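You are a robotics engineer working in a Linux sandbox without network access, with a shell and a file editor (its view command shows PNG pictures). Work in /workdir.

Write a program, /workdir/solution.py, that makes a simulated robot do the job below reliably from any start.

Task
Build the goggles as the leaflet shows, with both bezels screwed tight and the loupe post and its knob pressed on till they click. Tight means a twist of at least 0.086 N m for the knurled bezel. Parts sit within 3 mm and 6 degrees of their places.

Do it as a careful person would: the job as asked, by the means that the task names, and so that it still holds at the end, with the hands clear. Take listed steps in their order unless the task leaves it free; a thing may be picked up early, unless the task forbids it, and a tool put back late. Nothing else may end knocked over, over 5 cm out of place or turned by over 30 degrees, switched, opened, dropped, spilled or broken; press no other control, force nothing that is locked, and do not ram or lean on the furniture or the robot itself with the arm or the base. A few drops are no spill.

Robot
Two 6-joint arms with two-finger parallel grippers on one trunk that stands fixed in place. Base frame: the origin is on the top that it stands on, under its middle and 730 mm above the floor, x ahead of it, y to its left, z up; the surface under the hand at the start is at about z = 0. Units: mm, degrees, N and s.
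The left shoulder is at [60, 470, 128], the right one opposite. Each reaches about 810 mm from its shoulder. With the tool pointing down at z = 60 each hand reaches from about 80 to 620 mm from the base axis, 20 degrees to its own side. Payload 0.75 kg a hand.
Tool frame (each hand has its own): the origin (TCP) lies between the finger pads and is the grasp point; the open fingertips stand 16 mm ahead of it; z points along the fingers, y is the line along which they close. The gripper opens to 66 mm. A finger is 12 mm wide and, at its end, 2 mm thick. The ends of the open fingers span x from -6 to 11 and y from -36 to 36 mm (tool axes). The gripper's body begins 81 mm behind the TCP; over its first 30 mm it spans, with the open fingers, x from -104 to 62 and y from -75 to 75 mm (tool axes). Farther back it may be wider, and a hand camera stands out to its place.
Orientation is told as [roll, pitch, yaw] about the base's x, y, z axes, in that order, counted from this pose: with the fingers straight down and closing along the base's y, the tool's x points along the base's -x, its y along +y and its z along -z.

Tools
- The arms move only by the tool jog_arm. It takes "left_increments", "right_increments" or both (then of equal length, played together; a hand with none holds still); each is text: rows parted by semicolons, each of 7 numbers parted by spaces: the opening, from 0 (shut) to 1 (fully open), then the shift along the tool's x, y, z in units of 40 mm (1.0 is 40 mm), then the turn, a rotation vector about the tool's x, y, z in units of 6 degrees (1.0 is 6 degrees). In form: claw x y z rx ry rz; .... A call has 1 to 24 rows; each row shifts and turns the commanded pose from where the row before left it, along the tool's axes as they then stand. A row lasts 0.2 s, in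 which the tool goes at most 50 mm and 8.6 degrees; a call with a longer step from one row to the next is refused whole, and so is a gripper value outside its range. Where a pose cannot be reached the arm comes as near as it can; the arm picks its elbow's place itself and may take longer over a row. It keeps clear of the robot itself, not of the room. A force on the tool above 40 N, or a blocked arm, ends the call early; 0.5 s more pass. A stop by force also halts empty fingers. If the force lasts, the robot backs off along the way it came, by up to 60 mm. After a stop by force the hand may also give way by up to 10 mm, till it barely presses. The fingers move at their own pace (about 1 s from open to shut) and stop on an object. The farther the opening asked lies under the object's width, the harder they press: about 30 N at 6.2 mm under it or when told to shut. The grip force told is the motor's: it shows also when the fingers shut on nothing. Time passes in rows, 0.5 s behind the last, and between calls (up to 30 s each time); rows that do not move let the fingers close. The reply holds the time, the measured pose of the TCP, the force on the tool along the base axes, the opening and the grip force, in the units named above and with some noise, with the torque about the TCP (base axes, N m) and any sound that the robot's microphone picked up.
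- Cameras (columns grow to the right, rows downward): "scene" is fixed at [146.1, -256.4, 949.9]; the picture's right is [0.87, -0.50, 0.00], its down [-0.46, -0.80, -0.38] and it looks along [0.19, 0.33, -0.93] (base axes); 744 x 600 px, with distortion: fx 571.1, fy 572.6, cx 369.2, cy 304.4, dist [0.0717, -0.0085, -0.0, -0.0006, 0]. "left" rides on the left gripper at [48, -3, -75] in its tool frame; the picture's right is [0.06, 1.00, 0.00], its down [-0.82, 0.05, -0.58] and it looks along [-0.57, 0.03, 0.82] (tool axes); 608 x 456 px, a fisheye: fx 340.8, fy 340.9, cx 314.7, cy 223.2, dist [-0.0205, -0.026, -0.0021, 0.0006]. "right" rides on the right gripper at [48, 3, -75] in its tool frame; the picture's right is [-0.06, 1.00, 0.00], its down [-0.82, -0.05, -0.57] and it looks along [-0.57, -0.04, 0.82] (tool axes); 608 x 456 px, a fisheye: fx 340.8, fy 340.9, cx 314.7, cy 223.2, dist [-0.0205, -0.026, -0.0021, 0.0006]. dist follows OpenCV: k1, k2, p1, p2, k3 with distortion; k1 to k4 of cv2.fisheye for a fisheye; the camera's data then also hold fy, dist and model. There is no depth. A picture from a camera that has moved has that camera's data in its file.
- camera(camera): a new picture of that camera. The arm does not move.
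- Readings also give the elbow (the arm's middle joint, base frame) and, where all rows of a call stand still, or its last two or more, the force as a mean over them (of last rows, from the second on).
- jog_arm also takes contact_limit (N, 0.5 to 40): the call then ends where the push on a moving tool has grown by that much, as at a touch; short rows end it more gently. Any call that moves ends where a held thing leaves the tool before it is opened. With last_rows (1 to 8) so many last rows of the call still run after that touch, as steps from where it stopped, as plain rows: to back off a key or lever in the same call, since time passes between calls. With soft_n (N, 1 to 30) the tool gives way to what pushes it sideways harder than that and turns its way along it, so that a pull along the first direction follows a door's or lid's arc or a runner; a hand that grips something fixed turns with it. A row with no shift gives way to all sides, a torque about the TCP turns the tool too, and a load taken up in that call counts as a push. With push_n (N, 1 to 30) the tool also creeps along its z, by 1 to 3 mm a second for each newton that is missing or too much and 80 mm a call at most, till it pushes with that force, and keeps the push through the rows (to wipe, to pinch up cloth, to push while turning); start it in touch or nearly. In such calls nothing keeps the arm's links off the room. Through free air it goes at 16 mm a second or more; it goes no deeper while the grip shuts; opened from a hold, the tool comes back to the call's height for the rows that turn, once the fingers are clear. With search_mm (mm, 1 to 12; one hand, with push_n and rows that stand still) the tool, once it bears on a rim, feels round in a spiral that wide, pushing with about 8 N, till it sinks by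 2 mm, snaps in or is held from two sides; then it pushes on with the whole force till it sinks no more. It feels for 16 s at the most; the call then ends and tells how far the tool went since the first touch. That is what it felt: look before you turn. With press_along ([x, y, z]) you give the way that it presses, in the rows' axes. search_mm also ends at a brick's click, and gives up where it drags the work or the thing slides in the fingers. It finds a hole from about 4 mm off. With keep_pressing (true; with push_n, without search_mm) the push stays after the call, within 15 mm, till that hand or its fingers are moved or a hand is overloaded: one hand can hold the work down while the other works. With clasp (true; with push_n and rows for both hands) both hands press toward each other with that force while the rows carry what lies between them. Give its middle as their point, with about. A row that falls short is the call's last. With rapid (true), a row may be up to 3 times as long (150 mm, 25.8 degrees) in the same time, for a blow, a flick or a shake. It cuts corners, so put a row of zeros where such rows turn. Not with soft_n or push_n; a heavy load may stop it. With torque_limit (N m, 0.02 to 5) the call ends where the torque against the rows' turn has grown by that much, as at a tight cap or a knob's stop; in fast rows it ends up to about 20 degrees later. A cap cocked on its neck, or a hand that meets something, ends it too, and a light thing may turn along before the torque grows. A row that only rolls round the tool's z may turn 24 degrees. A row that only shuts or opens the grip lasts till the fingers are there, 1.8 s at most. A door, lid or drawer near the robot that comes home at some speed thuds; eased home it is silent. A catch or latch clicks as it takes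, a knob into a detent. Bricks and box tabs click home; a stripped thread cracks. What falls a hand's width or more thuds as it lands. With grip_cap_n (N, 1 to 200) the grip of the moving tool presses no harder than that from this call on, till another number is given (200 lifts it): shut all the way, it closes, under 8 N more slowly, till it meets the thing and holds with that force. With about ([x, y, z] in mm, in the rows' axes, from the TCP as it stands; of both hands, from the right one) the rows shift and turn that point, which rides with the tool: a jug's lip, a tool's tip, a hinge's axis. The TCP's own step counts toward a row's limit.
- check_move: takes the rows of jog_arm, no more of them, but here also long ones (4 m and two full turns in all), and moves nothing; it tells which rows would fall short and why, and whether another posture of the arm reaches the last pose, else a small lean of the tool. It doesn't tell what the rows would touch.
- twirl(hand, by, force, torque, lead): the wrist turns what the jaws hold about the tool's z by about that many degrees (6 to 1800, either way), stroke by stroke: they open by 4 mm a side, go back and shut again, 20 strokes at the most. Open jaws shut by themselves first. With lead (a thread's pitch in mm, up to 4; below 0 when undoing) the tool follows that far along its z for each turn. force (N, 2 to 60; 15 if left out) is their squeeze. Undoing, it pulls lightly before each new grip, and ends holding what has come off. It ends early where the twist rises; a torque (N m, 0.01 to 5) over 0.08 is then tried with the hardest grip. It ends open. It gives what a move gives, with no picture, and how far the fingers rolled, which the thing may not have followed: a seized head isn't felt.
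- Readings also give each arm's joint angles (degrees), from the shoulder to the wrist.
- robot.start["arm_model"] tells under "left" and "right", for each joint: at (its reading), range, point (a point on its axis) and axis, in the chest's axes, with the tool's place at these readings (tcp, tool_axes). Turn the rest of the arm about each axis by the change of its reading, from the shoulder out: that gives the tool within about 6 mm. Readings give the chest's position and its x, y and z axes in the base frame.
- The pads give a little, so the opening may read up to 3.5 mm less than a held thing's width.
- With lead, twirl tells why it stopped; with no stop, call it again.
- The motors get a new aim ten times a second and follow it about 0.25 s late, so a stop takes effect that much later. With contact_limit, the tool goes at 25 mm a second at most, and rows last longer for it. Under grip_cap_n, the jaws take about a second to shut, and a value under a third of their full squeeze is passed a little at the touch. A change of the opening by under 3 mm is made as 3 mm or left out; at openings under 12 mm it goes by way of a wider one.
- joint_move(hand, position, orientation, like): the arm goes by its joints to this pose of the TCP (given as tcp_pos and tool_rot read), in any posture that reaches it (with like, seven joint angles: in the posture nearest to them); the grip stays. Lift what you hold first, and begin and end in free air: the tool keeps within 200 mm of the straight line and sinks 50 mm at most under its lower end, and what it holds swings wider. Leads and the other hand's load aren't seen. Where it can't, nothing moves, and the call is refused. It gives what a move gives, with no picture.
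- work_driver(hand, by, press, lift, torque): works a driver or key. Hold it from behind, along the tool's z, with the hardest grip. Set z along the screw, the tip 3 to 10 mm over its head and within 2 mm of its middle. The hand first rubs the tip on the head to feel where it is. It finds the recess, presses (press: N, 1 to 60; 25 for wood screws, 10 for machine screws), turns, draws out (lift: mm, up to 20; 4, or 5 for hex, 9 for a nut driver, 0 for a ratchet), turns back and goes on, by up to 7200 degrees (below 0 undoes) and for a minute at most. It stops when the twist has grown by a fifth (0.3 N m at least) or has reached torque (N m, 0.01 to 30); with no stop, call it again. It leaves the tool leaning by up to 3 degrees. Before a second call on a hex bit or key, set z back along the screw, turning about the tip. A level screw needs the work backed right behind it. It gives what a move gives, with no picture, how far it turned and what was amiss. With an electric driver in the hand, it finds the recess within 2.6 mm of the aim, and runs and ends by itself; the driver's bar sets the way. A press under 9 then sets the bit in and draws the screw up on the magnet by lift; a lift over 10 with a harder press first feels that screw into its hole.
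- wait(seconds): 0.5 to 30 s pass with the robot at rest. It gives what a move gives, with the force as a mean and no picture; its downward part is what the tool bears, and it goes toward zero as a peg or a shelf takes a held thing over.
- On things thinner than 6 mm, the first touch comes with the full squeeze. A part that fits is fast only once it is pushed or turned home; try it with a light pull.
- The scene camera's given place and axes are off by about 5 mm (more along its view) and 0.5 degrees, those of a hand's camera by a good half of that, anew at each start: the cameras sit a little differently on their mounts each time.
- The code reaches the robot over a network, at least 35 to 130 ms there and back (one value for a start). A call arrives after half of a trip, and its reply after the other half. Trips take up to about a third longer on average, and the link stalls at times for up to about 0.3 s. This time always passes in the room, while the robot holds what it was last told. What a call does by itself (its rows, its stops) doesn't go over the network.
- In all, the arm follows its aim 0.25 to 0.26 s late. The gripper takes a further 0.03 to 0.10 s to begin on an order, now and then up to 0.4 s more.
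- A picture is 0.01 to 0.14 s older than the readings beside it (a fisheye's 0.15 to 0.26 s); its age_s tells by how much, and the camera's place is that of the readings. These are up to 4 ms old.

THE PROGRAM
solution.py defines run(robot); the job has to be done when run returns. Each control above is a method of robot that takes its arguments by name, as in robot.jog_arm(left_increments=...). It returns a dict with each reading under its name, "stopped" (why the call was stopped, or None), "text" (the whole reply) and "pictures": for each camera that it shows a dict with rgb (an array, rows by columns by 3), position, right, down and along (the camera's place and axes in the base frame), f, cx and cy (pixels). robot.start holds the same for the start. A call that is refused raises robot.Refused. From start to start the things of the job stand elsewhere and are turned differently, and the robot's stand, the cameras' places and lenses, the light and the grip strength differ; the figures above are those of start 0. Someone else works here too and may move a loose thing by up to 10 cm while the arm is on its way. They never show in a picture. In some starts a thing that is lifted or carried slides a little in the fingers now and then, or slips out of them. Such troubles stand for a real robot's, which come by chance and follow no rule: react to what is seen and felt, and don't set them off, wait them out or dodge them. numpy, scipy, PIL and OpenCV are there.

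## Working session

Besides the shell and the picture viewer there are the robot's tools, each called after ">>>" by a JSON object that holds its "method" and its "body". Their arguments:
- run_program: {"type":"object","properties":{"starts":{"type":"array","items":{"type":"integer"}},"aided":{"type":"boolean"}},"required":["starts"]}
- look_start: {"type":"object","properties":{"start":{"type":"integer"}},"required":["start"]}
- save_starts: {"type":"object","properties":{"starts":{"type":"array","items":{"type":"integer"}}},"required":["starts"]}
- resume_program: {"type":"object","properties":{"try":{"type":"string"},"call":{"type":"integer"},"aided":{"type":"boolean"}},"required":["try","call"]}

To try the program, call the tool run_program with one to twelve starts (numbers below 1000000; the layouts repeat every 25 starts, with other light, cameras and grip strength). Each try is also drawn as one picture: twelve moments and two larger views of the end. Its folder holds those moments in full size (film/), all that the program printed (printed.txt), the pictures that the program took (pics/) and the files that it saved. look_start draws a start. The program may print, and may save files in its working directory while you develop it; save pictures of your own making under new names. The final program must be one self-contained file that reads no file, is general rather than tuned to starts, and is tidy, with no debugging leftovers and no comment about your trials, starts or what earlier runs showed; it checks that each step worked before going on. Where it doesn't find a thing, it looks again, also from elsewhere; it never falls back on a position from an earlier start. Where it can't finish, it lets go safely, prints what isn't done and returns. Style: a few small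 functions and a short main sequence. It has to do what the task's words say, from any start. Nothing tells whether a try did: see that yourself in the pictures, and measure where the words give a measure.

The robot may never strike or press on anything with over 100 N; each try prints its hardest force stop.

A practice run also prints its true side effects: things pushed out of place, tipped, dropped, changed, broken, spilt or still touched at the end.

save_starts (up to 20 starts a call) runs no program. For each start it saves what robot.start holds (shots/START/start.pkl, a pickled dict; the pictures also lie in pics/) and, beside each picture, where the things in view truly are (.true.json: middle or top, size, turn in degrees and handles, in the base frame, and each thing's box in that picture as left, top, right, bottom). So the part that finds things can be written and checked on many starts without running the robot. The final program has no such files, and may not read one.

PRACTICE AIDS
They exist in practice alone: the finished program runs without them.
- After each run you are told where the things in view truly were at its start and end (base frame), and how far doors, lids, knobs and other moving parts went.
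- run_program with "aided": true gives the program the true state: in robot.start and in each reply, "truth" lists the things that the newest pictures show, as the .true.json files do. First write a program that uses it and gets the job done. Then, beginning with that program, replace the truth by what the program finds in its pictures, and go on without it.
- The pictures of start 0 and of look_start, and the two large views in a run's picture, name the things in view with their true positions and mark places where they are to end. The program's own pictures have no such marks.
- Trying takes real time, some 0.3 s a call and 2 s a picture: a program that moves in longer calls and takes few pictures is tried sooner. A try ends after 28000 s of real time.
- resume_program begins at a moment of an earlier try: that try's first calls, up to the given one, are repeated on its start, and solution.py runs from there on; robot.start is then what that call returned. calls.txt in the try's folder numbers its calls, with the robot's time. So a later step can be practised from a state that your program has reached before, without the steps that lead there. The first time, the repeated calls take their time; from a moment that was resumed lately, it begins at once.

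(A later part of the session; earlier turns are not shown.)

```bash
cd /workdir; ls; wc -l src/*.py; cat build.sh; cat src/10_geometry.py src/20_shapes.py
```

```text
__pycache__
acts.py
boot.py
build.sh
cand.pkl
cand.py
collect.py
cs.py
dev.py
devrun.py
drops.py
ds.py
errfit.py
exp1.py
fing.py
fing2.py
fitkit.py
fitkit2.py
fitkit3.py
geo.py
good1.py
good2.py
good3.py
good4.py
good5.py
harness.py
ih.py
ih2.py
insp.py
kin.py
last.sh
leaf.py
lg.sh
lib.py
mont.py
mv.py
p.out
p1.out
p2.out
p3.out
p4.out
pics
plan_old.py
plot.py
poses0.pkl
poses1.pkl
poses2.pkl
prof.py
refit.py
refit2.py
runs
sal.py
scatter.py
shots
show_true.py
solution.py
src
src_035
src_036
src_038
st.py
start0
state
stub.py
t.py
t10.py
t11.py
t12.py
t13.py
t14.py
t15.py
t16.py
t17.py
t2.py
t3.py
t4.py
t5.py
t6.py
t7.py
t8.py
t9.py
tests.py
vis0.py
vis1.py
   68 src/10_geometry.py
  127 src/20_shapes.py
  217 src/30_vision.py
  121 src/40_world.py
  208 src/50_arm.py
   77 src/60_parts.py
  219 src/65_bench.py
  131 src/68_lost.py
  120 src/70_plan.py
  167 src/75_handle.py
  182 src/80_finish.py
   66 src/90_main.py
 1703 total
#!/bin/bash
cd /workdir; python - <<'P'
import glob
open('lib.py','w').write('\n\n\n'.join(open(f).read().strip('\n') for f in sorted(glob.glob('src/*.py')))+'\n')
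P
"""Builds the leaflet's goggles with two arms, guided by the cameras on their hands.

Lengths are in mm, angles in degrees, forces in N. A pose is a 4 x 4 matrix; a small
change of pose is six numbers: a shift and a rotation vector.
"""
from collections import Counter
from contextlib import suppress
from dataclasses import dataclass
from itertools import product

import cv2
import numpy as np
from numpy.linalg import inv, norm
from scipy.spatial.transform import Rotation


class Failure(Exception):
    """The job cannot be finished."""


class Trouble(Failure):
    """A step did not work out, but may be tried again."""


class OutOfReach(Trouble):
    """An arm cannot make a move, and has not begun it."""


# ---------------------------------------------------------------- poses

def pose(position=(0, 0, 0), rotation=np.eye(3)):
    matrix = np.eye(4)
    matrix[:3, :3], matrix[:3, 3] = rotation, position
    return matrix


def shift(x=0, y=0, z=0, rx=0, ry=0, rz=0):
    return pose((x, y, z), cv2.Rodrigues(np.radians([rx, ry, rz], dtype=float))[0])


def up(frame, height):
    return shift(z=height) @ frame


def gap(start, end):
    """The shift and turn, in the axes of start, that lead to end."""
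    step = inv(start) @ end
    return np.r_[step[:3, 3], np.degrees(cv2.Rodrigues(step[:3, :3])[0].ravel())]


def place(frame, points):
    return np.asarray(points) @ frame[:3, :3].T + frame[:3, 3]


def unit(vectors):
    return vectors / (norm(vectors, axis=-1, keepdims=True) + 1e-12)


def heading(frame):
    return np.degrees(np.arctan2(frame[1, 0], frame[0, 0]))


def lean(frame):
    return np.degrees(np.arccos(np.clip(frame[2, 2], -1, 1)))


def wrap(angle, period=360):
    return (angle + period / 2) % period - period / 2
# ---------------------------------------------------------------- the parts' shapes

def circle(x, y, radius, z, count=24):
    angle = np.linspace(0, 2 * np.pi, count, endpoint=False)
    return np.c_[x + radius * np.cos(angle), y + radius * np.sin(angle), np.full(count, z)]


class Shape:
    """Turned bodies (x, y, profile of radii and heights) and straight edges (end, end).

    A profile runs up the outside, over the top and down the inside. The first body
    stands on the origin; a search looks for it alone and then turns the rest about it.
    The shape repeats after a turn by period; 0 stands for a round one.
    """

    def __init__(self, bodies=(), lines=(), period=0):
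        self.bodies, self.lines, self.period = list(bodies), list(lines), period
        points, tangents, cones = [], [], []
        for x, y, profile in self.bodies:
            profile = np.array(profile, float)
            cones += [(x, y, *a, *b) for a, b in zip(profile, profile[1:])]
            runs = unit(np.diff(profile, axis=0))
            sharp = np.r_[True, (runs[1:] * runs[:-1]).sum(1) < 0.8, True]
            for radius, z in profile[sharp & (profile[:, 0] > 0.1)]:
                points.append(circle(x, y, radius, z, int(16 + 2.5 * radius)))
                tangents.append(np.cross((0, 0, 1), points[-1] - (x, y, z)) / radius)
        for a, b in np.array(self.lines, float):
            count = int(norm(b - a) / 2) + 1
            points.append(np.linspace(a, b, 2 * count + 1)[1::2])
            tangents.append(np.tile(unit(b - a), (count, 1)))
        self.points, self.tangents = np.vstack(points), np.vstack(tangents)
        undersides = [(x, y, *profile[-1], *profile[0]) for x, y, profile in self.bodies]
        self.cones = np.array(cones + undersides).reshape(-1, 6)
        self.top = max([z for *_, z in cones], default=0)
        self.width = np.ptp(self.points[:, :2], axis=0).max()
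        self.hull = np.vstack([self.points] + [circle(x, y, radius, z) for x, y, radius, z, *_ in self.cones])
        self.middle = (self.hull.min(0) + self.hull.max(0)) / 2
        self.walls = np.array([
            (x, y, r0 + u * (r1 - r0), z0 + u * (z1 - z0), (r0 - r1) / (z1 - z0))
            for x, y, r0, z0, r1, z1 in cones if z1 > z0
            for u in np.linspace(0, 1, 2 * int(1 + np.hypot(z1 - z0, r1 - r0) / 1.6) + 1)[1::2]
        ]).reshape(-1, 5)

    def at(self, frame):
        """This shape, shifted and turned about the vertical."""
        x0, y0, z0 = frame[:3, 3]
        return Shape([(*place(frame, np.array([x, y, 0]))[:2], np.add(profile, (0, z0)))
                      for x, y, profile in self.bodies],
                     [place(frame, np.array(line)) for line in self.lines], self.period)

    def __add__(self, other):
        return Shape(self.bodies + other.bodies, self.lines + other.lines, self.period)

    def core(self):
        return Shape(self.bodies[:1])

    def contours(self, eye):
        """Points and tangents where the sight from eye grazes a curved wall."""
        x, y, radius, z, slope = np.tile(self.walls, (2, 1)).T
        cos = (radius - slope * (eye[2] - z)) / (np.hypot(eye[0] - x, eye[1] - y) + 1e-9)
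        side = np.repeat([1, -1], len(self.walls))
        angle = np.arctan2(eye[1] - y, eye[0] - x) + side * np.arccos(np.clip(cos, -1, 1))
        normals = np.c_[np.cos(angle), np.sin(angle), slope]
        points = np.c_[x + radius * np.cos(angle), y + radius * np.sin(angle), z]
        return points[abs(cos) < 1], unit(np.cross(normals, eye - points))[abs(cos) < 1]

    def hides(self, points, eye):
        """Which points lie behind one of the bodies."""
        x, y, r0, z0, r1, z1 = self.cones.T[:, :, None]
        sight = unit(eye - points)
        climb = np.where(abs(sight[:, 2]) < 1e-4, 1e-4, sight[:, 2])
        t0, dt = (z0 - points[:, 2]) / climb, (z1 - z0) / climb
        px, py = points[:, 0] - x + t0 * sight[:, 0], points[:, 1] - y + t0 * sight[:, 1]
        dx, dy, dr = dt * sight[:, 0], dt * sight[:, 1], r1 - r0
        a, b = dx * dx + dy * dy - dr * dr + 1e-9, px * dx + py * dy - r0 * dr
        square = b * b - a * (px * px + py * py - r0 * r0)
        u = (np.sqrt(abs(square)) * np.array([1, -1])[:, None, None] - b) / a
        return ((square > 0) & (u >= 0) & (u <= 1) & (t0 + u * dt > 0.3)).any((0, 1))

    def edges(self, eye):
        """Points and tangents of all edges that show from eye."""
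        points, tangents = self.contours(eye)
        points, tangents = np.vstack([self.points, points]), np.vstack([self.tangents, tangents])
        free = ~self.hides(points, eye)
        return points[free], tangents[free]


def bar(start, end, width, z):
    """The two upper edges of a flat bar."""
    side = unit(np.array([start[1] - end[1], end[0] - start[0], 0])) * width / 2
    return [(np.r_[start, z] + s, np.r_[end, z] + s) for s in (side, -side)]


def spokes(count, first, inner, outer, width, z):
    angles = np.radians(first + np.arange(count) * 360 / count)
    return [line for way in np.c_[np.cos(angles), np.sin(angles)]
            for line in bar(inner * way, outer * way, width, z)]


def fret(boss, count, first):
    rim = [(22.9, 0.5), (23.7, 3), (19.3, 3), (20, 0.5)]
    return Shape([(0, 0, rim), (0, 0, boss)], spokes(count, first, 11, 19, 1.7, 3), 360 / count)


def loupe(radius):
    ring = [(radius + 0.1, 0), (radius - 0.15, 4.2), (radius - 2, 4.3), (radius - 1.6, 3.55)]
    hub = [(6.9, 0), (6.8, 12), (3.15, 12), (3.2, 0)]
    return Shape([(0, 0, ring), (LOUPE_ARM, 0, hub)], bar((radius + 1, 0), (LOUPE_ARM - 7, 0), 3.8, 2.5), 360)


def dome(radius, z, height):
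    return [(radius * np.cos(angle), z + height * np.sin(angle)) for angle in np.linspace(0, np.pi / 2, 25)]


CUP_SPAN, LUG, LOUPE_ARM = 78, (22, -38.1), 44
CUP = [(29.1, 1), (28, 26.3), (25.75, 26.7), (24.9, 36.2), (24.4, 30.3), (20.8, 30.3), (20.7, 3)]
FRAME = Shape([(0, 0, CUP), (0, CUP_SPAN, CUP), (*LUG, [(6.9, 14), (6.75, 26.1), (3.55, 26), (3.5, 14)])],
              bar((0, -32), (0, -78), 20.7, 2) + bar((0, 110), (0, 156), 20.7, 2), 360)
STRAP = Shape([(x, CUP_SPAN / 2 + side * y, [(11, 0), (11, top)]) for side in (1, -1)
               for x, y, top in ((0, 0, 22), (0, 80, 2), (0, 95, 2), (0, 110, 2), (-7, 128, 4), (7, 128, 4))])
LENS = Shape([(0, 0, [(23.3, 0.5), (23.8, 4), (0, 4)])])
COG_FRET = fret([(4.3, 3), (4.3, 0.5)], 5, -90)
CROSS_FRET = fret([(7.15, 0.5), (7.15, 3), (5.65, 3), (5.65, 0.5)], 4, 0)
BEZEL = Shape([(0, 0, [(29.8, 1.4), (29.6, 10), (27.6, 12), (21.15, 12), (22, 10), (26.2, 10), (26.2, 0)])])
POST = Shape([(0, 0, [(3, 0), (3, 12), (6.9, 12), (6.9, 27.2), (3, 27.2), (3, 60.8), (1.8, 62), (0, 62)])])
KNOB = Shape([(0, 0, [(7.4, 0)] + dome(8, 10, 6.8))])
LARGE_LOUPE, SMALL_LOUPE = loupe(17), loupe(12)
```

```bash
cd /workdir; cat src/50_arm.py src/60_parts.py
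```

```text
# ---------------------------------------------------------------- moving an arm

REACH, WIDEST, SAFE_HEIGHT = 600, 66, 140
SAG = np.array([0, 1.1, 0.45, 0, 0, 0])
FRICTION = np.array([0.15, 0.95, 0.2, 0.1, 0.1, 0.1])


def hand_pose(position, yaw=0, tilt=0):
    """The tool's pose: fingers down, then leaning away from the camera by tilt."""
    return shift(*position, rz=yaw) @ pose(rotation=DOWN) @ shift(ry=-tilt)


class Arm(Linkage):
    """Moves one arm by its true geometry, allowing for the sag and friction of its joints."""

    def __init__(self, robot, hand):
        super().__init__(robot.start, hand)
        self.robot, self.opening, self.heard = robot, WIDEST, ""
        self.held = None            # the pose, in the tool's frame, of the part last taken
        self.take(robot.start)
        self.order = self.joints - SAG

    def take(self, reply):
        self.joints, self.stopped = self.read(reply), reply.get("stopped")
        self.width, self.load = reply[self.hand + "_gripper_width"], reply[self.hand + "_contact_force"][2]
        self.twist = reply[self.hand + "_moment"][2]
        self.heard += str(reply.get("heard") or "")
        if self.stopped:
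            self.order = self.joints

    def call(self, name, **arguments):
        try:
            self.take(getattr(self.robot, name)(**arguments))
        except self.robot.Refused as refusal:
            raise OutOfReach(f"the {self.hand} arm refused a move: {refusal}")
        if self.stopped and "torque_limit" not in arguments:
            raise Trouble(self.stopped)

    def now(self):
        return self.tool(self.joints)

    def jog(self, steps, **options):
        rows = [" ".join(f"{value:.5f}" for value in (self.opening / WIDEST, *step / [40, 40, 40, 6, 6, 6])) for step in steps]
        self.call("jog_arm", **{self.hand + "_increments": "; ".join(rows)}, **options)

    def send(self, orders, **options):
        """Plays joint orders as rows of steps of the tool."""
        path = [self.order]
        for order in orders:
            step = gap(self.told(path[-1]), self.told(order))
            path.extend(np.linspace(path[-1], order, int(max(norm(step[:3]) / 45, norm(step[3:]) / 8)) + 2)[1:])
        while len(path) > 1:
            part, path = path[:25], path[24:]
            self.order = part[-1]
            self.jog([gap(self.told(a), self.told(b)) for a, b in zip(part, part[1:])], **options)

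    def command(self, order):
        """Sets the joints' order outright."""
        goal = self.told(order)
        angles = Rotation.from_matrix(goal[:3, :3] @ DOWN).as_euler("xyz", degrees=True)
        self.order = order
        self.call("joint_move", hand=self.hand, position=goal[:3, 3].tolist(), orientation=angles.tolist(),
                  like=np.insert(order, 2, 0).tolist())

    def unload(self):
        """Stays in place, but presses on nothing."""
        self.command(self.joints - SAG)

    def bearing(self, point):
        return np.degrees(np.arctan2(point[1] - self.points[1, 1], point[0] - self.points[1, 0]))

    def posture(self, goal):
        """The joint angles for a pose of the tool, elbow up, or None if it is out of reach."""
        wrist = place(goal, np.array([0, 0, -200]))
        if norm(wrist - self.points[1]) > REACH:
            return None
        bearing = self.bearing(wrist)
        joints = self.solve(goal, np.array([-bearing, 20, 65, 0, 90, heading(goal) + 180 - bearing]) * [self.side, 1, 1, 1, 1, self.side])
        if joints is None or (abs(wrap(joints) - self.limits.mean(1)) > np.ptp(self.limits, axis=1) / 2 - 4).any():
            return None
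        return wrap(joints)

    def near(self, goal):
        """The goal, drawn toward the shoulder till it is within reach, if that helps."""
        inward = unit((self.points[1] - goal[:3, 3]) * (1, 1, 0))
        drawn = (pose(distance * inward) @ goal for distance in range(0, 200, 10))
        return next((tool for tool in drawn if self.posture(tool) is not None), goal)

    def joints_for(self, goal):
        joints = self.posture(goal)
        if joints is None:
            raise OutOfReach(f"the {self.hand} arm cannot reach there")
        return joints

    def jump(self, goal):
        """Goes by the joints, through free air, as near to goal as it gets."""
        joints = self.joints_for(self.near(goal))
        self.command(joints - SAG + FRICTION * np.sign(joints - self.joints))

    def glide(self, goal, pace=30):
        """Moves the tool along a straight line, by pace a row; going down, it waits till it has stopped."""
        start, end, origin = self.joints, self.joints_for(goal), self.now()[:3, 3]
        sliding = np.minimum(abs(end - start) / 0.4, 1)
        lead = (1 - sliding) * (self.order - start) + sliding * (FRICTION * np.sign(end - start) - SAG)
        count, orders = int(max(norm(goal[:3, 3] - origin) / pace, abs(end - start)[3:].max() / 6)) + 1, []
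        for share in np.arange(1, count + 1) / count:
            between = start + share * (end - start)
            exact = self.solve(pose(origin + share * (goal[:3, 3] - origin), self.tool(between)[:3, :3]), between)
            orders.append(lead + (between if exact is None else exact))
        self.send(orders + orders[-1:] * (3 if goal[2, 3] < origin[2] else 0))

    def rise(self, height, pace=8):
        """Goes straight up to that height of the TCP, as far as it reaches."""
        for climb in np.arange(height - self.now()[2, 3], 3, -10):
            if self.posture(up(self.now(), climb)) is not None:
                return self.glide(up(self.now(), climb), pace)

    def reach(self, goal):
        """Goes up, across and down to goal."""
        self.rise(SAFE_HEIGHT, 20)
        self.jump(up(goal, max(0, SAFE_HEIGHT - goal[2, 3])))
        self.glide(goal)

    def leverage(self, joints, point):
        """How a degree of the base, the elbow and the wrist shifts a point of the tool."""
        tool, moves = self.chain(joints, self.errors)
        return effect(moves[6:12:2], pose(place(tool, point)))[:3]

    def agility(self, joints):
        """How far a degree of these joints shifts the finger tips in the hardest direction."""
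        return norm(self.leverage(joints, (0, 0, 16)), -2)

    def nudge(self, point, step):
        """Shifts a point of the tool by base, elbow and wrist alone, as the shoulder sticks."""
        turn = np.zeros(6)
        turn[::2] = np.linalg.solve(self.leverage(self.joints, point), step)
        self.send([self.order + turn])

    def settle(self, goal, point, across, below, above):
        """Steps till a point of the tool lies where goal has it."""
        for slack in np.linspace(1, 2.5, 60):
            miss = place(goal, point) - place(self.now(), point)
            if self.load > 7 and -2 < miss[2] < 0:
                miss[2] = 0
            if norm(miss[:2]) < across * slack and -above * slack < miss[2] < below * slack:
                return
            if self.load > 14:
                raise Trouble(f"the {self.hand} hand meets something")
            self.nudge(point, np.r_[0.7 * miss[:2], np.clip(0.5 * miss[2], -2, 3)])
        raise Trouble(f"the {self.hand} arm does not come to its place")

    def lower(self, goal, point):
        """Steps straight down through goal; tells whether the point of the tool got 2 mm beyond it."""
        for _ in range(40):
            miss = place(goal, point) - place(self.now(), point)
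            if miss[2] > 2 or self.load > 6:
                break
            centred = norm(miss[:2]) < 0.5 + 0.1 * abs(miss[2])
            self.nudge(point, np.r_[0.7 * miss[:2], -2 * centred])
        return miss[2] > 2

    def grip(self, opening, force=200):
        self.opening = min(opening, WIDEST)
        self.send([self.order], grip_cap_n=force)

    def holds(self):
        return self.opening == 0 and self.width > 2

    def let_go(self):
        """Opens a little and backs off upward."""
        self.grip(self.width + 10)
        self.rise(self.now()[2, 3] + 30)

    def push(self, force, rows=8, **options):
        """Presses straight down."""
        self.send([self.order] * rows, push_n=force, press_along=(-self.now()[2, :3]).tolist(), **options)

    def slide(self, step, force):
        """Moves by a level step while pressing down."""
        axes = self.told(self.order)[:3, :3]
        self.jog([np.r_[step @ axes / 12, 0, 0, 0]] * 12, push_n=force, press_along=(-axes[2]).tolist())

    def roll(self, angle, pace=22, **options):
        """Sets the grip and then turns the wrist, clockwise as seen from the hand, by pace a row."""
        count = int(abs(angle) / pace) + 1
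        self.order = self.order - np.eye(6)[5] * self.side * angle
        self.jog(np.outer([0] + [angle / count] * count, np.eye(6)[5]), **options)

    def look(self):
        self.send([self.order])
        picture = self.robot.camera(camera=self.hand)["pictures"][self.hand]
        return View(picture, self, self.joints, self.width)

    def look_from(self, goals):
        """A view from near each of these poses of the tool that is within reach."""
        self.rise(SAFE_HEIGHT, 20)
        views = []
        for goal in goals:
            with suppress(OutOfReach):
                self.jump(goal)
                views.append(self.look())
        return views

    def park(self):
        home = hand_pose((230, 400 * self.side, 250), -30 * self.side)
        if norm(self.now()[:3, 3] - home[:3, 3]) > 50:
            self.rise(SAFE_HEIGHT, 20)
            self.jump(home)
# ---------------------------------------------------------------- the parts and where they go

TABLE_TOP, BOARD_TOP, PEDESTAL_TOP = LEVELS = 0, 9, 19
RIM, LUG_TOP, PIN_TOP = 36, 26, 76


@dataclass(eq=False)
class Part:
    """A part, its seat on the frame, and how it is held. Heights count from the foot."""

    name: str
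    shape: Shape
    tints: tuple = ()               # its colours against the board's, without and with glare
    seat: np.ndarray = None         # its pose on the frame
    entry: float = 0                # the height at which it meets the frame
    grip: tuple = (0, 0, 0)         # the point to which the finger tips go
    width: float = 0                # its width between the fingers
    level: float = BOARD_TOP        # the height at which it is laid out
    mark: Landmark = None           # where it lies, while it is loose
    lost_at: np.ndarray = None      # where it was last known to be
    snags: int = 0                  # how often in a row the fingers have failed to take it
    sits: np.ndarray = None         # its pose on the frame, once it is there
    checked: bool = False           # whether a picture has shown how it sits now
    fast: bool = False              # whether it has been screwed tight or has clicked

    @property
    def thin(self):
        return self.shape.top < 6

    @property
    def loupe(self):
        return self.shape.period == 360

    @property
    def depth(self):
        return self.entry - self.seat[2, 3]

    @property
    def opening(self):
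        return np.clip(self.width + 12, 24, WIDEST)

    def lose(self, frame):
        self.mark, self.lost_at = None, place(frame, self.shape.middle)

    def miss(self, sits=None):
        """How far the part sits beside and above its seat, how it leans, and how it is turned."""
        sits = self.sits if sits is None else sits
        offset = place(sits, self.grip) - place(self.seat, self.grip)
        turn = wrap(heading(sits) - heading(self.seat), self.shape.period) if self.shape.period else 0
        return norm(offset[:2]), offset[2], lean(sits), turn

    def caught(self, sits):
        """Whether that pose on the frame is near enough to the seat to go on from there."""
        beside, height, slant, turn = self.miss(sits)
        if self.thin:
            return beside < 6 and height < self.depth + 3 and slant < 15
        return beside < 2.5 and height < 5.5 and slant < 12 and abs(turn) < 15


def leaflet():
    """The parts in the leaflet's order."""
    def on_post(z, turn):
        return shift(*LUG, z, rz=turn) @ shift(x=-LOUPE_ARM)

    green, orange = ((-1, -0.5), (-0.6, -0.1), (-0.2, 0.2)), ((0.45, -1.15), (0.2, -0.8), (-0.05, -0.45))
    brass, copper, steel = ((0.06, -0.35),), ((0.28, -0.25),), ((-0.04, 0.1),)
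    return [
        Part("green lens", LENS, green, shift(0, CUP_SPAN, 30.3), RIM, (0, 0, 0.7), 47.6, PEDESTAL_TOP),
        Part("orange lens", LENS, orange, shift(0, 0, 30.3), RIM, (0, 0, 0.7), 47.6, PEDESTAL_TOP),
        Part("cog fret", COG_FRET, copper, shift(0, CUP_SPAN, 34.3), RIM, (0, 0, 0.2), 47.4, PEDESTAL_TOP),
        Part("cross fret", CROSS_FRET, steel, shift(0, 0, 34.3), RIM, (0, 0, 0.2), 47.4, PEDESTAL_TOP),
        Part("left bezel", BEZEL, brass, shift(0, CUP_SPAN, 27.7), RIM + 1.3, (0, 0, 3), 59.2),
        Part("right bezel", BEZEL, brass, shift(0, 0, 27.7), RIM + 1.3, (0, 0, 3), 59.2),
        Part("loupe post", POST, steel, shift(*LUG, 14), LUG_TOP, (0, 0, 34), 5.8),
        Part("large loupe", LARGE_LOUPE, brass, on_post(41, -60), PIN_TOP, (LOUPE_ARM, 0, 4.5), 13.7),
        Part("small loupe", SMALL_LOUPE, brass, on_post(53, -135), PIN_TOP, (LOUPE_ARM, 0, 4.5), 13.7),
        Part("knob", KNOB, copper, shift(*LUG, 66), PIN_TOP, (0, 0, 2.5), 16)]
```

```bash
cd /workdir; cat src/65_bench.py src/68_lost.py
```

```text
# ---------------------------------------------------------------- finding things

STATIONS = [(290, 60, 190, 10, 0), (330, 100, 170, 85, 0), (390, 115, 200, 45, 5), (350, 110, 230, -55, -5),
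            (350, 240, 230, 0, -5), (260, 90, 230, -90, -10), (150, 200, 240, 0, -15), (240, 110, 220, 140, 0)]
MIDDLE, EXTENT = (310, 50), (250, 370)
SPOTS = grid((*EXTENT, 0), 4) + (*MIDDLE, 15)
BOARD_FRONT, BOARD_BACK = -123, 208
LOOSE, UPRIGHT = [50, 50, 8, 10, 10, 50], [50, 50, 0.2, 0.1, 0.1, 50]
SURE, LIKELY, CLOSE_BY = 0.6, 0.45, 0.3


def sights(views):
    return [(view, view.camera()) for view in views]


def facing(views, shape, found):
    """The views that show a good share of the shape at that pose."""
    points = [place(inv(view.camera()) @ found, shape.points) for view in views]
    return [view for view, spots in zip(views, points) if norm(spots.mean(0)) < SIGHT and view.shows(spots).mean() > 0.5]


def follow(views, shape, guess, doubt):
    """Each view that shows the shape, with its pose in the camera's frame and its score."""
    guesses = [guess @ shift(rz=angle) for angle in grid((doubt / 3 * bool(shape.period), 0, 0), 3)[:, 0]]
    spread = [5, 5, 0.5 + doubt / 4, *[3 if shape.width > 25 else 1] * 2, 4]
    tracks = [(view, *track(sights([view]), shape, guesses, (doubt, doubt, 0), spread)) for view in facing(views, shape, guess)]
    gain = 1.35 if shape is POST and lean(guess) > 45 else 1        # lying, its bright pin shows little but a glint
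    return sorted(((view, inv(view.camera()) @ found, gain * score) for view, found, score in tracks), key=lambda item: -item[2])


def tint(view, shape, seen):
    """The colour of the shape's upper faces against that of its surroundings."""
    faces = np.vstack([circle(x, y, (r0 + r1) / 2, (z0 + z1) / 2) for x, y, r0, z0, r1, z1 in shape.cones if r0 > r1 + 0.3])
    around = np.vstack([circle(0, 0, radius, 0) for radius in (45, 60, 75)])
    own, rest = (view.colours(place(seen, points)) for points in (faces, around))
    return np.median(own, 0) - np.median(rest, 0) if len(own) and len(rest) else np.zeros(2)


def merit(part, view, seen, score):
    """The score of a match, less what its colour speaks against it."""
    stain = norm(tint(view, part.shape, seen) - part.tints, axis=1).min() if part.tints else 0
    return score - 0.25 * max(0, stain - 0.2)


def examine(part, views, spot, doubt):
    """How well the part matches the thing at spot, and its track in each view."""
    cores = follow(views, part.shape.core(), pose(spot), doubt)[:4]
    if len(cores) < 2:
        return 0, []
    poses = [view.camera() @ seen for view, seen, _ in cores]
    aligned = [(view, pose(spot - found[:3, 3]) @ view.camera()) for (view, *_), found in zip(cores, poses)]
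    guesses = turns(part.shape, pose(spot, poses[0][:3, :3]))
    found, _ = track(aligned[:1 if doubt > 10 else 4], part.shape, guesses, (1.5, 1.5, 0), [2, 2, 1, 3, 3, 4], starts=3)
    return judge(part, views, found, doubt)


def judge(part, views, found, doubt):
    """How well the part matches at about that pose, and its track in each view."""
    tracks = follow(views, part.shape, found, doubt)
    merits = sorted((merit(part, *item) for item in tracks), reverse=True)
    return np.mean(merits[:max(4, len(merits) * 2 // 3)]) if len(merits) > 1 else 0, tracks


def best_of(results):
    return max(results, key=lambda result: result[0], default=(0, []))


def clutter(views):
    """For each of the SPOTS on the table, how much it stands out from its surroundings."""
    total, count = np.zeros((2, len(SPOTS)))
    for view in views:
        points = place(inv(view.camera()), SPOTS)
        shown = view.shows(points) & (norm(points, axis=1) < SIGHT)
        column, row = np.rint(view.pixels(points[shown])).astype(int).T
        total[shown] += view.contrast()[row, column]
        count += shown
    return np.where(count > 1, total / np.maximum(count, 1), np.nan)


def columns(shape, frame):
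    """Upright cylinders (x, y, radius, top) that hold the shape at that pose."""
    rings = np.array([(*place(frame, (x, y, z)), radius) for x, y, profile in shape.bodies for radius, z in profile])
    return list(np.c_[rings[:, :2], rings[:, 3], rings[:, 2] + rings[:, 3] * norm(frame[:2, 2])])


class Bench:
    """The arms, the frame and the parts, with all that the cameras have told of them."""

    def __init__(self, robot):
        self.arms = [Arm(robot, hand) for hand in ("left", "right")]
        self.frame, self.parts = Part("frame", FRAME), leaflet()
        self.marks, self.stands, self.board = [], [], pose((*MIDDLE, BOARD_TOP))
        self.first_clutter = None

    def make_way(self, arm):
        for other in self.arms:
            if other is not arm:
                other.park()

    def approach(self, arm, goal):
        self.make_way(arm)
        arm.reach(goal)

    def tour(self, number=0):
        """Takes pictures all over the table; each number does so from other places."""
        views, stations = [], STATIONS + number * np.array([-30, 25, 0, -25, 0])
        for arm in self.arms[::-1]:
            self.make_way(arm)
            views += arm.look_from(hand_pose((x, MIDDLE[1] + arm.side * y, z), -arm.side * yaw, tilt)
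                                   for x, y, z, yaw, tilt in stations)
        return views

    def survey(self):
        """Finds the frame and the parts, and with them the errors of the arms."""
        views = self.tour()
        for arm in self.arms:
            if arm.find_mount([view for view in views if view.arm is arm][::2]) < 0.6:
                raise Trouble(f"the {arm.hand} camera does not show the fingers")
        if not self.adopt(self.frame, *self.search(self.frame, views, 40)):
            views += self.tour(1)
        self.review(views, 20)
        if not self.adopt(self.frame, *self.search(self.frame, views, 8)):
            raise Trouble("the frame is not to be seen")
        self.board = self.frame.mark.pose
        for doubt in (8, 5):
            for part in sorted(self.parts, key=lambda part: -len(part.shape.points)):
                if not part.mark:
                    self.adopt(part, *self.search(part, views, doubt))
            self.review(views, doubt / 2)
        self.first_clutter = clutter(views)
        self.stands += [(*part.mark.pose[:2, 3], 13 if part.thin else 9, PEDESTAL_TOP + 1)
                        for part in self.parts if part.mark and (part.thin or part.shape is POST)]
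        bezels = [part for part in self.parts if part.shape is BEZEL and part.mark]
        for part, mark in zip(bezels, sorted((part.mark for part in bezels), key=lambda mark: -mark.pose[1, 3])):
            part.mark = mark

    def review(self, views, doubt):
        """Matches all things anew in all views, and fits the arms to them."""
        self.marks = []
        for part in (self.frame, *self.parts):
            if part.mark:
                self.note(part, part.mark.pose, follow(views, part.shape, part.mark.pose, doubt))
                if len(part.mark.sightings) < 2:
                    part.mark = None
        calibrate(self.arms, self.marks, 5)

    def note(self, part, found, tracks=()):
        """Gives the part a new landmark, upright on a known level if it seems to be so."""
        level = BOARD_TOP if part is self.frame else min(LEVELS, key=lambda z: abs(z - found[2, 3]))
        if part is self.frame or abs(level - found[2, 3]) < 3 and lean(found) < (3.5 if part.shape.width > 25 else 25):
            part.mark = Landmark(shift(*found[:2, 3], level, rz=heading(found)), UPRIGHT)
        else:
            part.mark = Landmark(found, LOOSE)
        self.marks.append(part.mark)
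        for view, seen, score in tracks:
            if score > LIKELY:
                part.mark.add(view, part.shape, seen)

    def search(self, part, views, doubt, levels=None):
        """The upright part's best match all over these views, which may be off by doubt: merit and tracks."""
        core, rated = Part("", part.shape.core(), part.tints), []
        taken = np.array(self.obstacles(part, stands=part.shape is KNOB) or [(0, 0, 0, 0)])
        for view, level in product(views, levels or [part.level]):
            for guess in scan(view, core.shape, np.r_[MIDDLE, level], EXTENT, 6):
                found, score = fit(sights([view]), core.shape, guess, [5, 5, doubt / 4, 4, 4, 1], reaches=(4, 3, 2, 1, 1))
                free = (norm(taken[:, :2] - found[:2, 3], axis=1) > taken[:, 2] + 3).all()
                if score > LIKELY and free and (inv(self.board) @ found)[0, 3] < BOARD_BACK:
                    rated.append((merit(core, view, inv(view.camera()) @ found, score), found[:3, 3]))
        return best_of(examine(part, views, spot, doubt) for spot in distinct(rated, 5))

    def adopt(self, part, worth, tracks):
        """Notes the part where these tracks have it, if they are likely enough."""
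        if worth > LIKELY:
            mark = Landmark(tracks[0][0].camera() @ tracks[0][1], LOOSE)
            for view, seen, score in tracks:
                if score > LIKELY:
                    mark.add(view, part.shape, seen)
            calibrate(self.arms, self.marks + [mark], 5)
            self.note(part, mark.pose, tracks)
            calibrate(self.arms, self.marks)
        return worth > LIKELY

    def see(self, view, part, cover=None, afresh=True, shape=None):
        """The part's pose from close by; afresh forgets what earlier views have shown."""
        old, shape = part.mark, shape or part.shape
        spread, starts = np.minimum(old.spread * 5, 3), 2 if shape.period else 4
        found, score = track_turn(sights([view]), shape, old.pose, 6, (7, 7, 0), spread, cover, starts)
        if score < CLOSE_BY:
            part.lose(old.pose)
            raise Trouble(f"the {part.name} is not where it was")
        if afresh or norm(gap(old.pose, found)[:2]) > 1.5:
            self.note(part, found if old.spread[3] > 1 else shift(*found[:2, 3], old.pose[2, 3], rz=heading(found)))
        part.mark.add(view, shape, inv(view.camera()) @ found, cover)
        calibrate(self.arms, self.marks, 2)
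        return part.mark.pose

    def seat(self, part, sits, checked=False):
        """Notes where the part sits on the frame; None takes it off."""
        part.sits, part.mark, part.checked = sits, None, checked
        self.frame.shape = self.built()

    def disturb_loupes(self):
        for part in self.parts:
            part.checked = part.checked and not part.loupe

    def floor(self, points):
        """The height of the board, or else of the table, under each point."""
        return np.where(place(inv(self.board), points)[..., 0] > BOARD_FRONT, BOARD_TOP, TABLE_TOP)

    def built(self, but=None):
        """The shape of the frame with the parts that sit on it."""
        return sum((part.shape.at(part.sits) for part in self.parts if part.sits is not None and part is not but), FRAME)

    def obstacles(self, but=None, stands=True):
        """Upright cylinders (x, y, radius, top) round all known things."""
        things = [(part.shape, part.mark.pose) for part in (self.frame, *self.parts) if part.mark and part is not but]
        if stands and self.frame.mark and but is not self.frame:
            things.append((STRAP, self.frame.mark.pose))
        return (self.stands if stands else []) + [column for thing in things for column in columns(*thing)]
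# ---------------------------------------------------------------- finding a part that has been moved or has fallen

def grounded(shape, frame, level):
    """The pose, shifted up or down till the shape rests on that level."""
    return up(frame, level - place(frame, shape.hull)[:, 2].min())


def leanings(step, most):
    """Turns that lean an upright axis to all sides, by up to most."""
    return [shift(rz=way) @ shift(ry=slant) for slant in np.linspace(0, most, int(most / step) + 1)
            for way in np.linspace(0, 360, int(1 + 360 / step * np.sin(np.radians(slant))), endpoint=False)]


def tumbled(view, shape, spot, levels):
    """Rated poses near spot of a round shape that lies any way about its origin, on one of these levels."""
    camera, size, peaks = view.camera(), norm(shape.hull, axis=1).max(), []
    moves = grid((36, 36, 0), norm(camera[:3, 3] - spot) / 170)
    for turn, level in product(leanings(6 + 130 / size, 90 if shape.top < 3 else 180), levels):
        guess = grounded(shape, pose(spot) @ turn, level)
        scores = rate(view, shape, inv(camera) @ guess, moves @ guess[:3, :3])
        peaks.append((scores.max(), pose(moves[scores.argmax()]) @ guess))
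    return sorted(peaks, key=lambda peak: -peak[0])[:150]


def can_rest(bench, obstacles, shape, found):
    """Whether the shape at that pose is neither in the air nor inside something."""
    points = place(found, shape.hull)
    height = (points[:, 2] - bench.floor(points)).min()
    return height > -4 and room(points + (0, 0, 9), obstacles) > -4 and (height < 14 or room(points, obstacles) < 6)


def cores(bench, part, views, spot):
    """The likeliest poses of the part's first body near spot, however it lies."""
    middle, obstacles = part.shape.core().middle, bench.obstacles(part)
    core = Part("", part.shape.core().at(pose(-middle)), part.tints)
    levels = [level for level in (PEDESTAL_TOP, 42, 62)
              if room(np.array([(*spot[:2], level)]), [c for c in obstacles if -8 < c[3] - level < 12]) < 45]
    rated = []
    for view in views:
        peaks = [(merit(core, view, inv(view.camera()) @ guess, score), guess)
                 for score, guess in tumbled(view, core.shape, spot, [bench.floor(spot), *levels])
                 if can_rest(bench, obstacles, core.shape, guess)]
        for guess in distinct(peaks, 8, points=axis_ends):
            found, _ = track(sights(views), core.shape, [guess], (12, 12, 12), [4, 4, 4, 8, 8, 1], starts=2)
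            found, score = fit(sights(views), core.shape, found, [3, 3, 3, 8, 8, 1])
            if can_rest(bench, obstacles, core.shape, found):
                rated.append((np.mean([merit(core, view, inv(camera) @ found, score) for view, camera in sights(views)]), found))
    return [found @ pose(-middle) for found in distinct(rated, 4, points=axis_ends)]


def axis_ends(frame):
    return place(frame, [(0, 0, 0), (0, 0, 15)])


def whole(part, views, core):
    """The part's pose, given that of its first body; a flat body looks the same from both sides."""
    middle = part.shape.core().middle
    flipped = core @ pose(middle) @ shift(rx=180) @ pose(-middle)
    sides = [core, flipped] if part.loupe else [flipped if part.thin and lean(core) > 90 else core]
    tracks = [track(sights(views), part.shape, turns(part.shape, side), (1.5, 1.5, 1.5), [2, 2, 2, 4, 4, 4], starts=4) for side in sides]
    return max(tracks, key=lambda result: result[1])[0]


def taken(bench, part, point):
    """Whether something that the part could be taken for is known to be there; the knob looks like most round things."""
    plain = part.shape is KNOB
    others = [(other, other.mark.pose) for other in bench.parts if other.mark]
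    others += [(other, bench.frame.mark.pose @ other.sits) for other in bench.parts
               if other.sits is not None and (plain or other.shape is part.shape)]
    spots = [place(where, other.shape.core().middle) for other, where in others]
    spots += [(x, y, top - 2) for x, y, _, top in bench.stands if plain]
    return any(norm(point - spot) < 7 for spot in spots)


def close_views(bench, spot):
    arm = bench.arms[int(spot[1] < MIDDLE[1] - 30)]
    bench.make_way(arm)
    arm.grip(WIDEST)
    return arm.look_from(hand_pose((*spot[:2], SAFE_HEIGHT - 10), arm.bearing(spot) + turn, 10) @ shift(x=30)
                         for turn in (-135, -45, 45, 135))


def study(bench, part, spot):
    """Looks at spot from close by; gives the part's best match there: merit and tracks."""
    frame, views, results = bench.frame, close_views(bench, spot), []
    for core in cores(bench, part, views, spot):
        if not taken(bench, part, place(core, part.shape.core().middle)):
            found = whole(part, views, core)
            worth, tracks = judge(part, views, found, 2)
            results.append((worth - 0.8 * max(0, shows_through(sights(views), part.shape, found, frame.shape, frame.mark.pose) - 0.3), tracks))
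    return best_of(results)


def changes(bench, views):
    """The places where these views show most that the first tour did not."""
    rows = len(np.unique(SPOTS[:, 1]))
    more = cv2.GaussianBlur(np.nan_to_num(clutter(views) - bench.first_clutter).reshape(rows, -1), (0, 0), 1.3).ravel()
    return distinct(zip(more[more > 0.15], SPOTS[more > 0.15]), 4, 45)


def leads(bench, part, number):
    """Places worth a close look: where the part was lost, where the table shows its like or a change, and the cups."""
    if part.lost_at is not None:
        yield part.lost_at
    views = bench.tour(number)
    bench.note(bench.frame, bench.frame.mark.pose, follow(views, bench.frame.shape, bench.frame.mark.pose, 3))
    for view, seen, _ in bench.search(part, views, 4, LEVELS)[1][:1]:
        yield place(view.camera() @ seen, part.shape.core().middle)
    yield from changes(bench, views)
    yield from place(bench.frame.mark.pose, [(0, 0, RIM), (0, CUP_SPAN, RIM)])


def find(bench, part, number):
    """The part's best match; each number looks from other places."""
    if part is bench.frame:
        return bench.search(part, bench.tour(number), 4)
    best = best_of([])
    for spot in leads(bench, part, number):
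        best = best_of([best, study(bench, part, spot)])
        if best[0] > SURE:
            break
    return best


def locate(bench, part):
    """Looks for a part whose place is not known."""
    if not any(bench.adopt(part, *find(bench, part, number)) for number in range(3)):
        raise Failure(f"the {part.name} is not to be seen")
    sits = inv(bench.frame.mark.pose) @ part.mark.pose
    if part is not bench.frame and part.caught(sits):
        bench.seat(part, sits)
```

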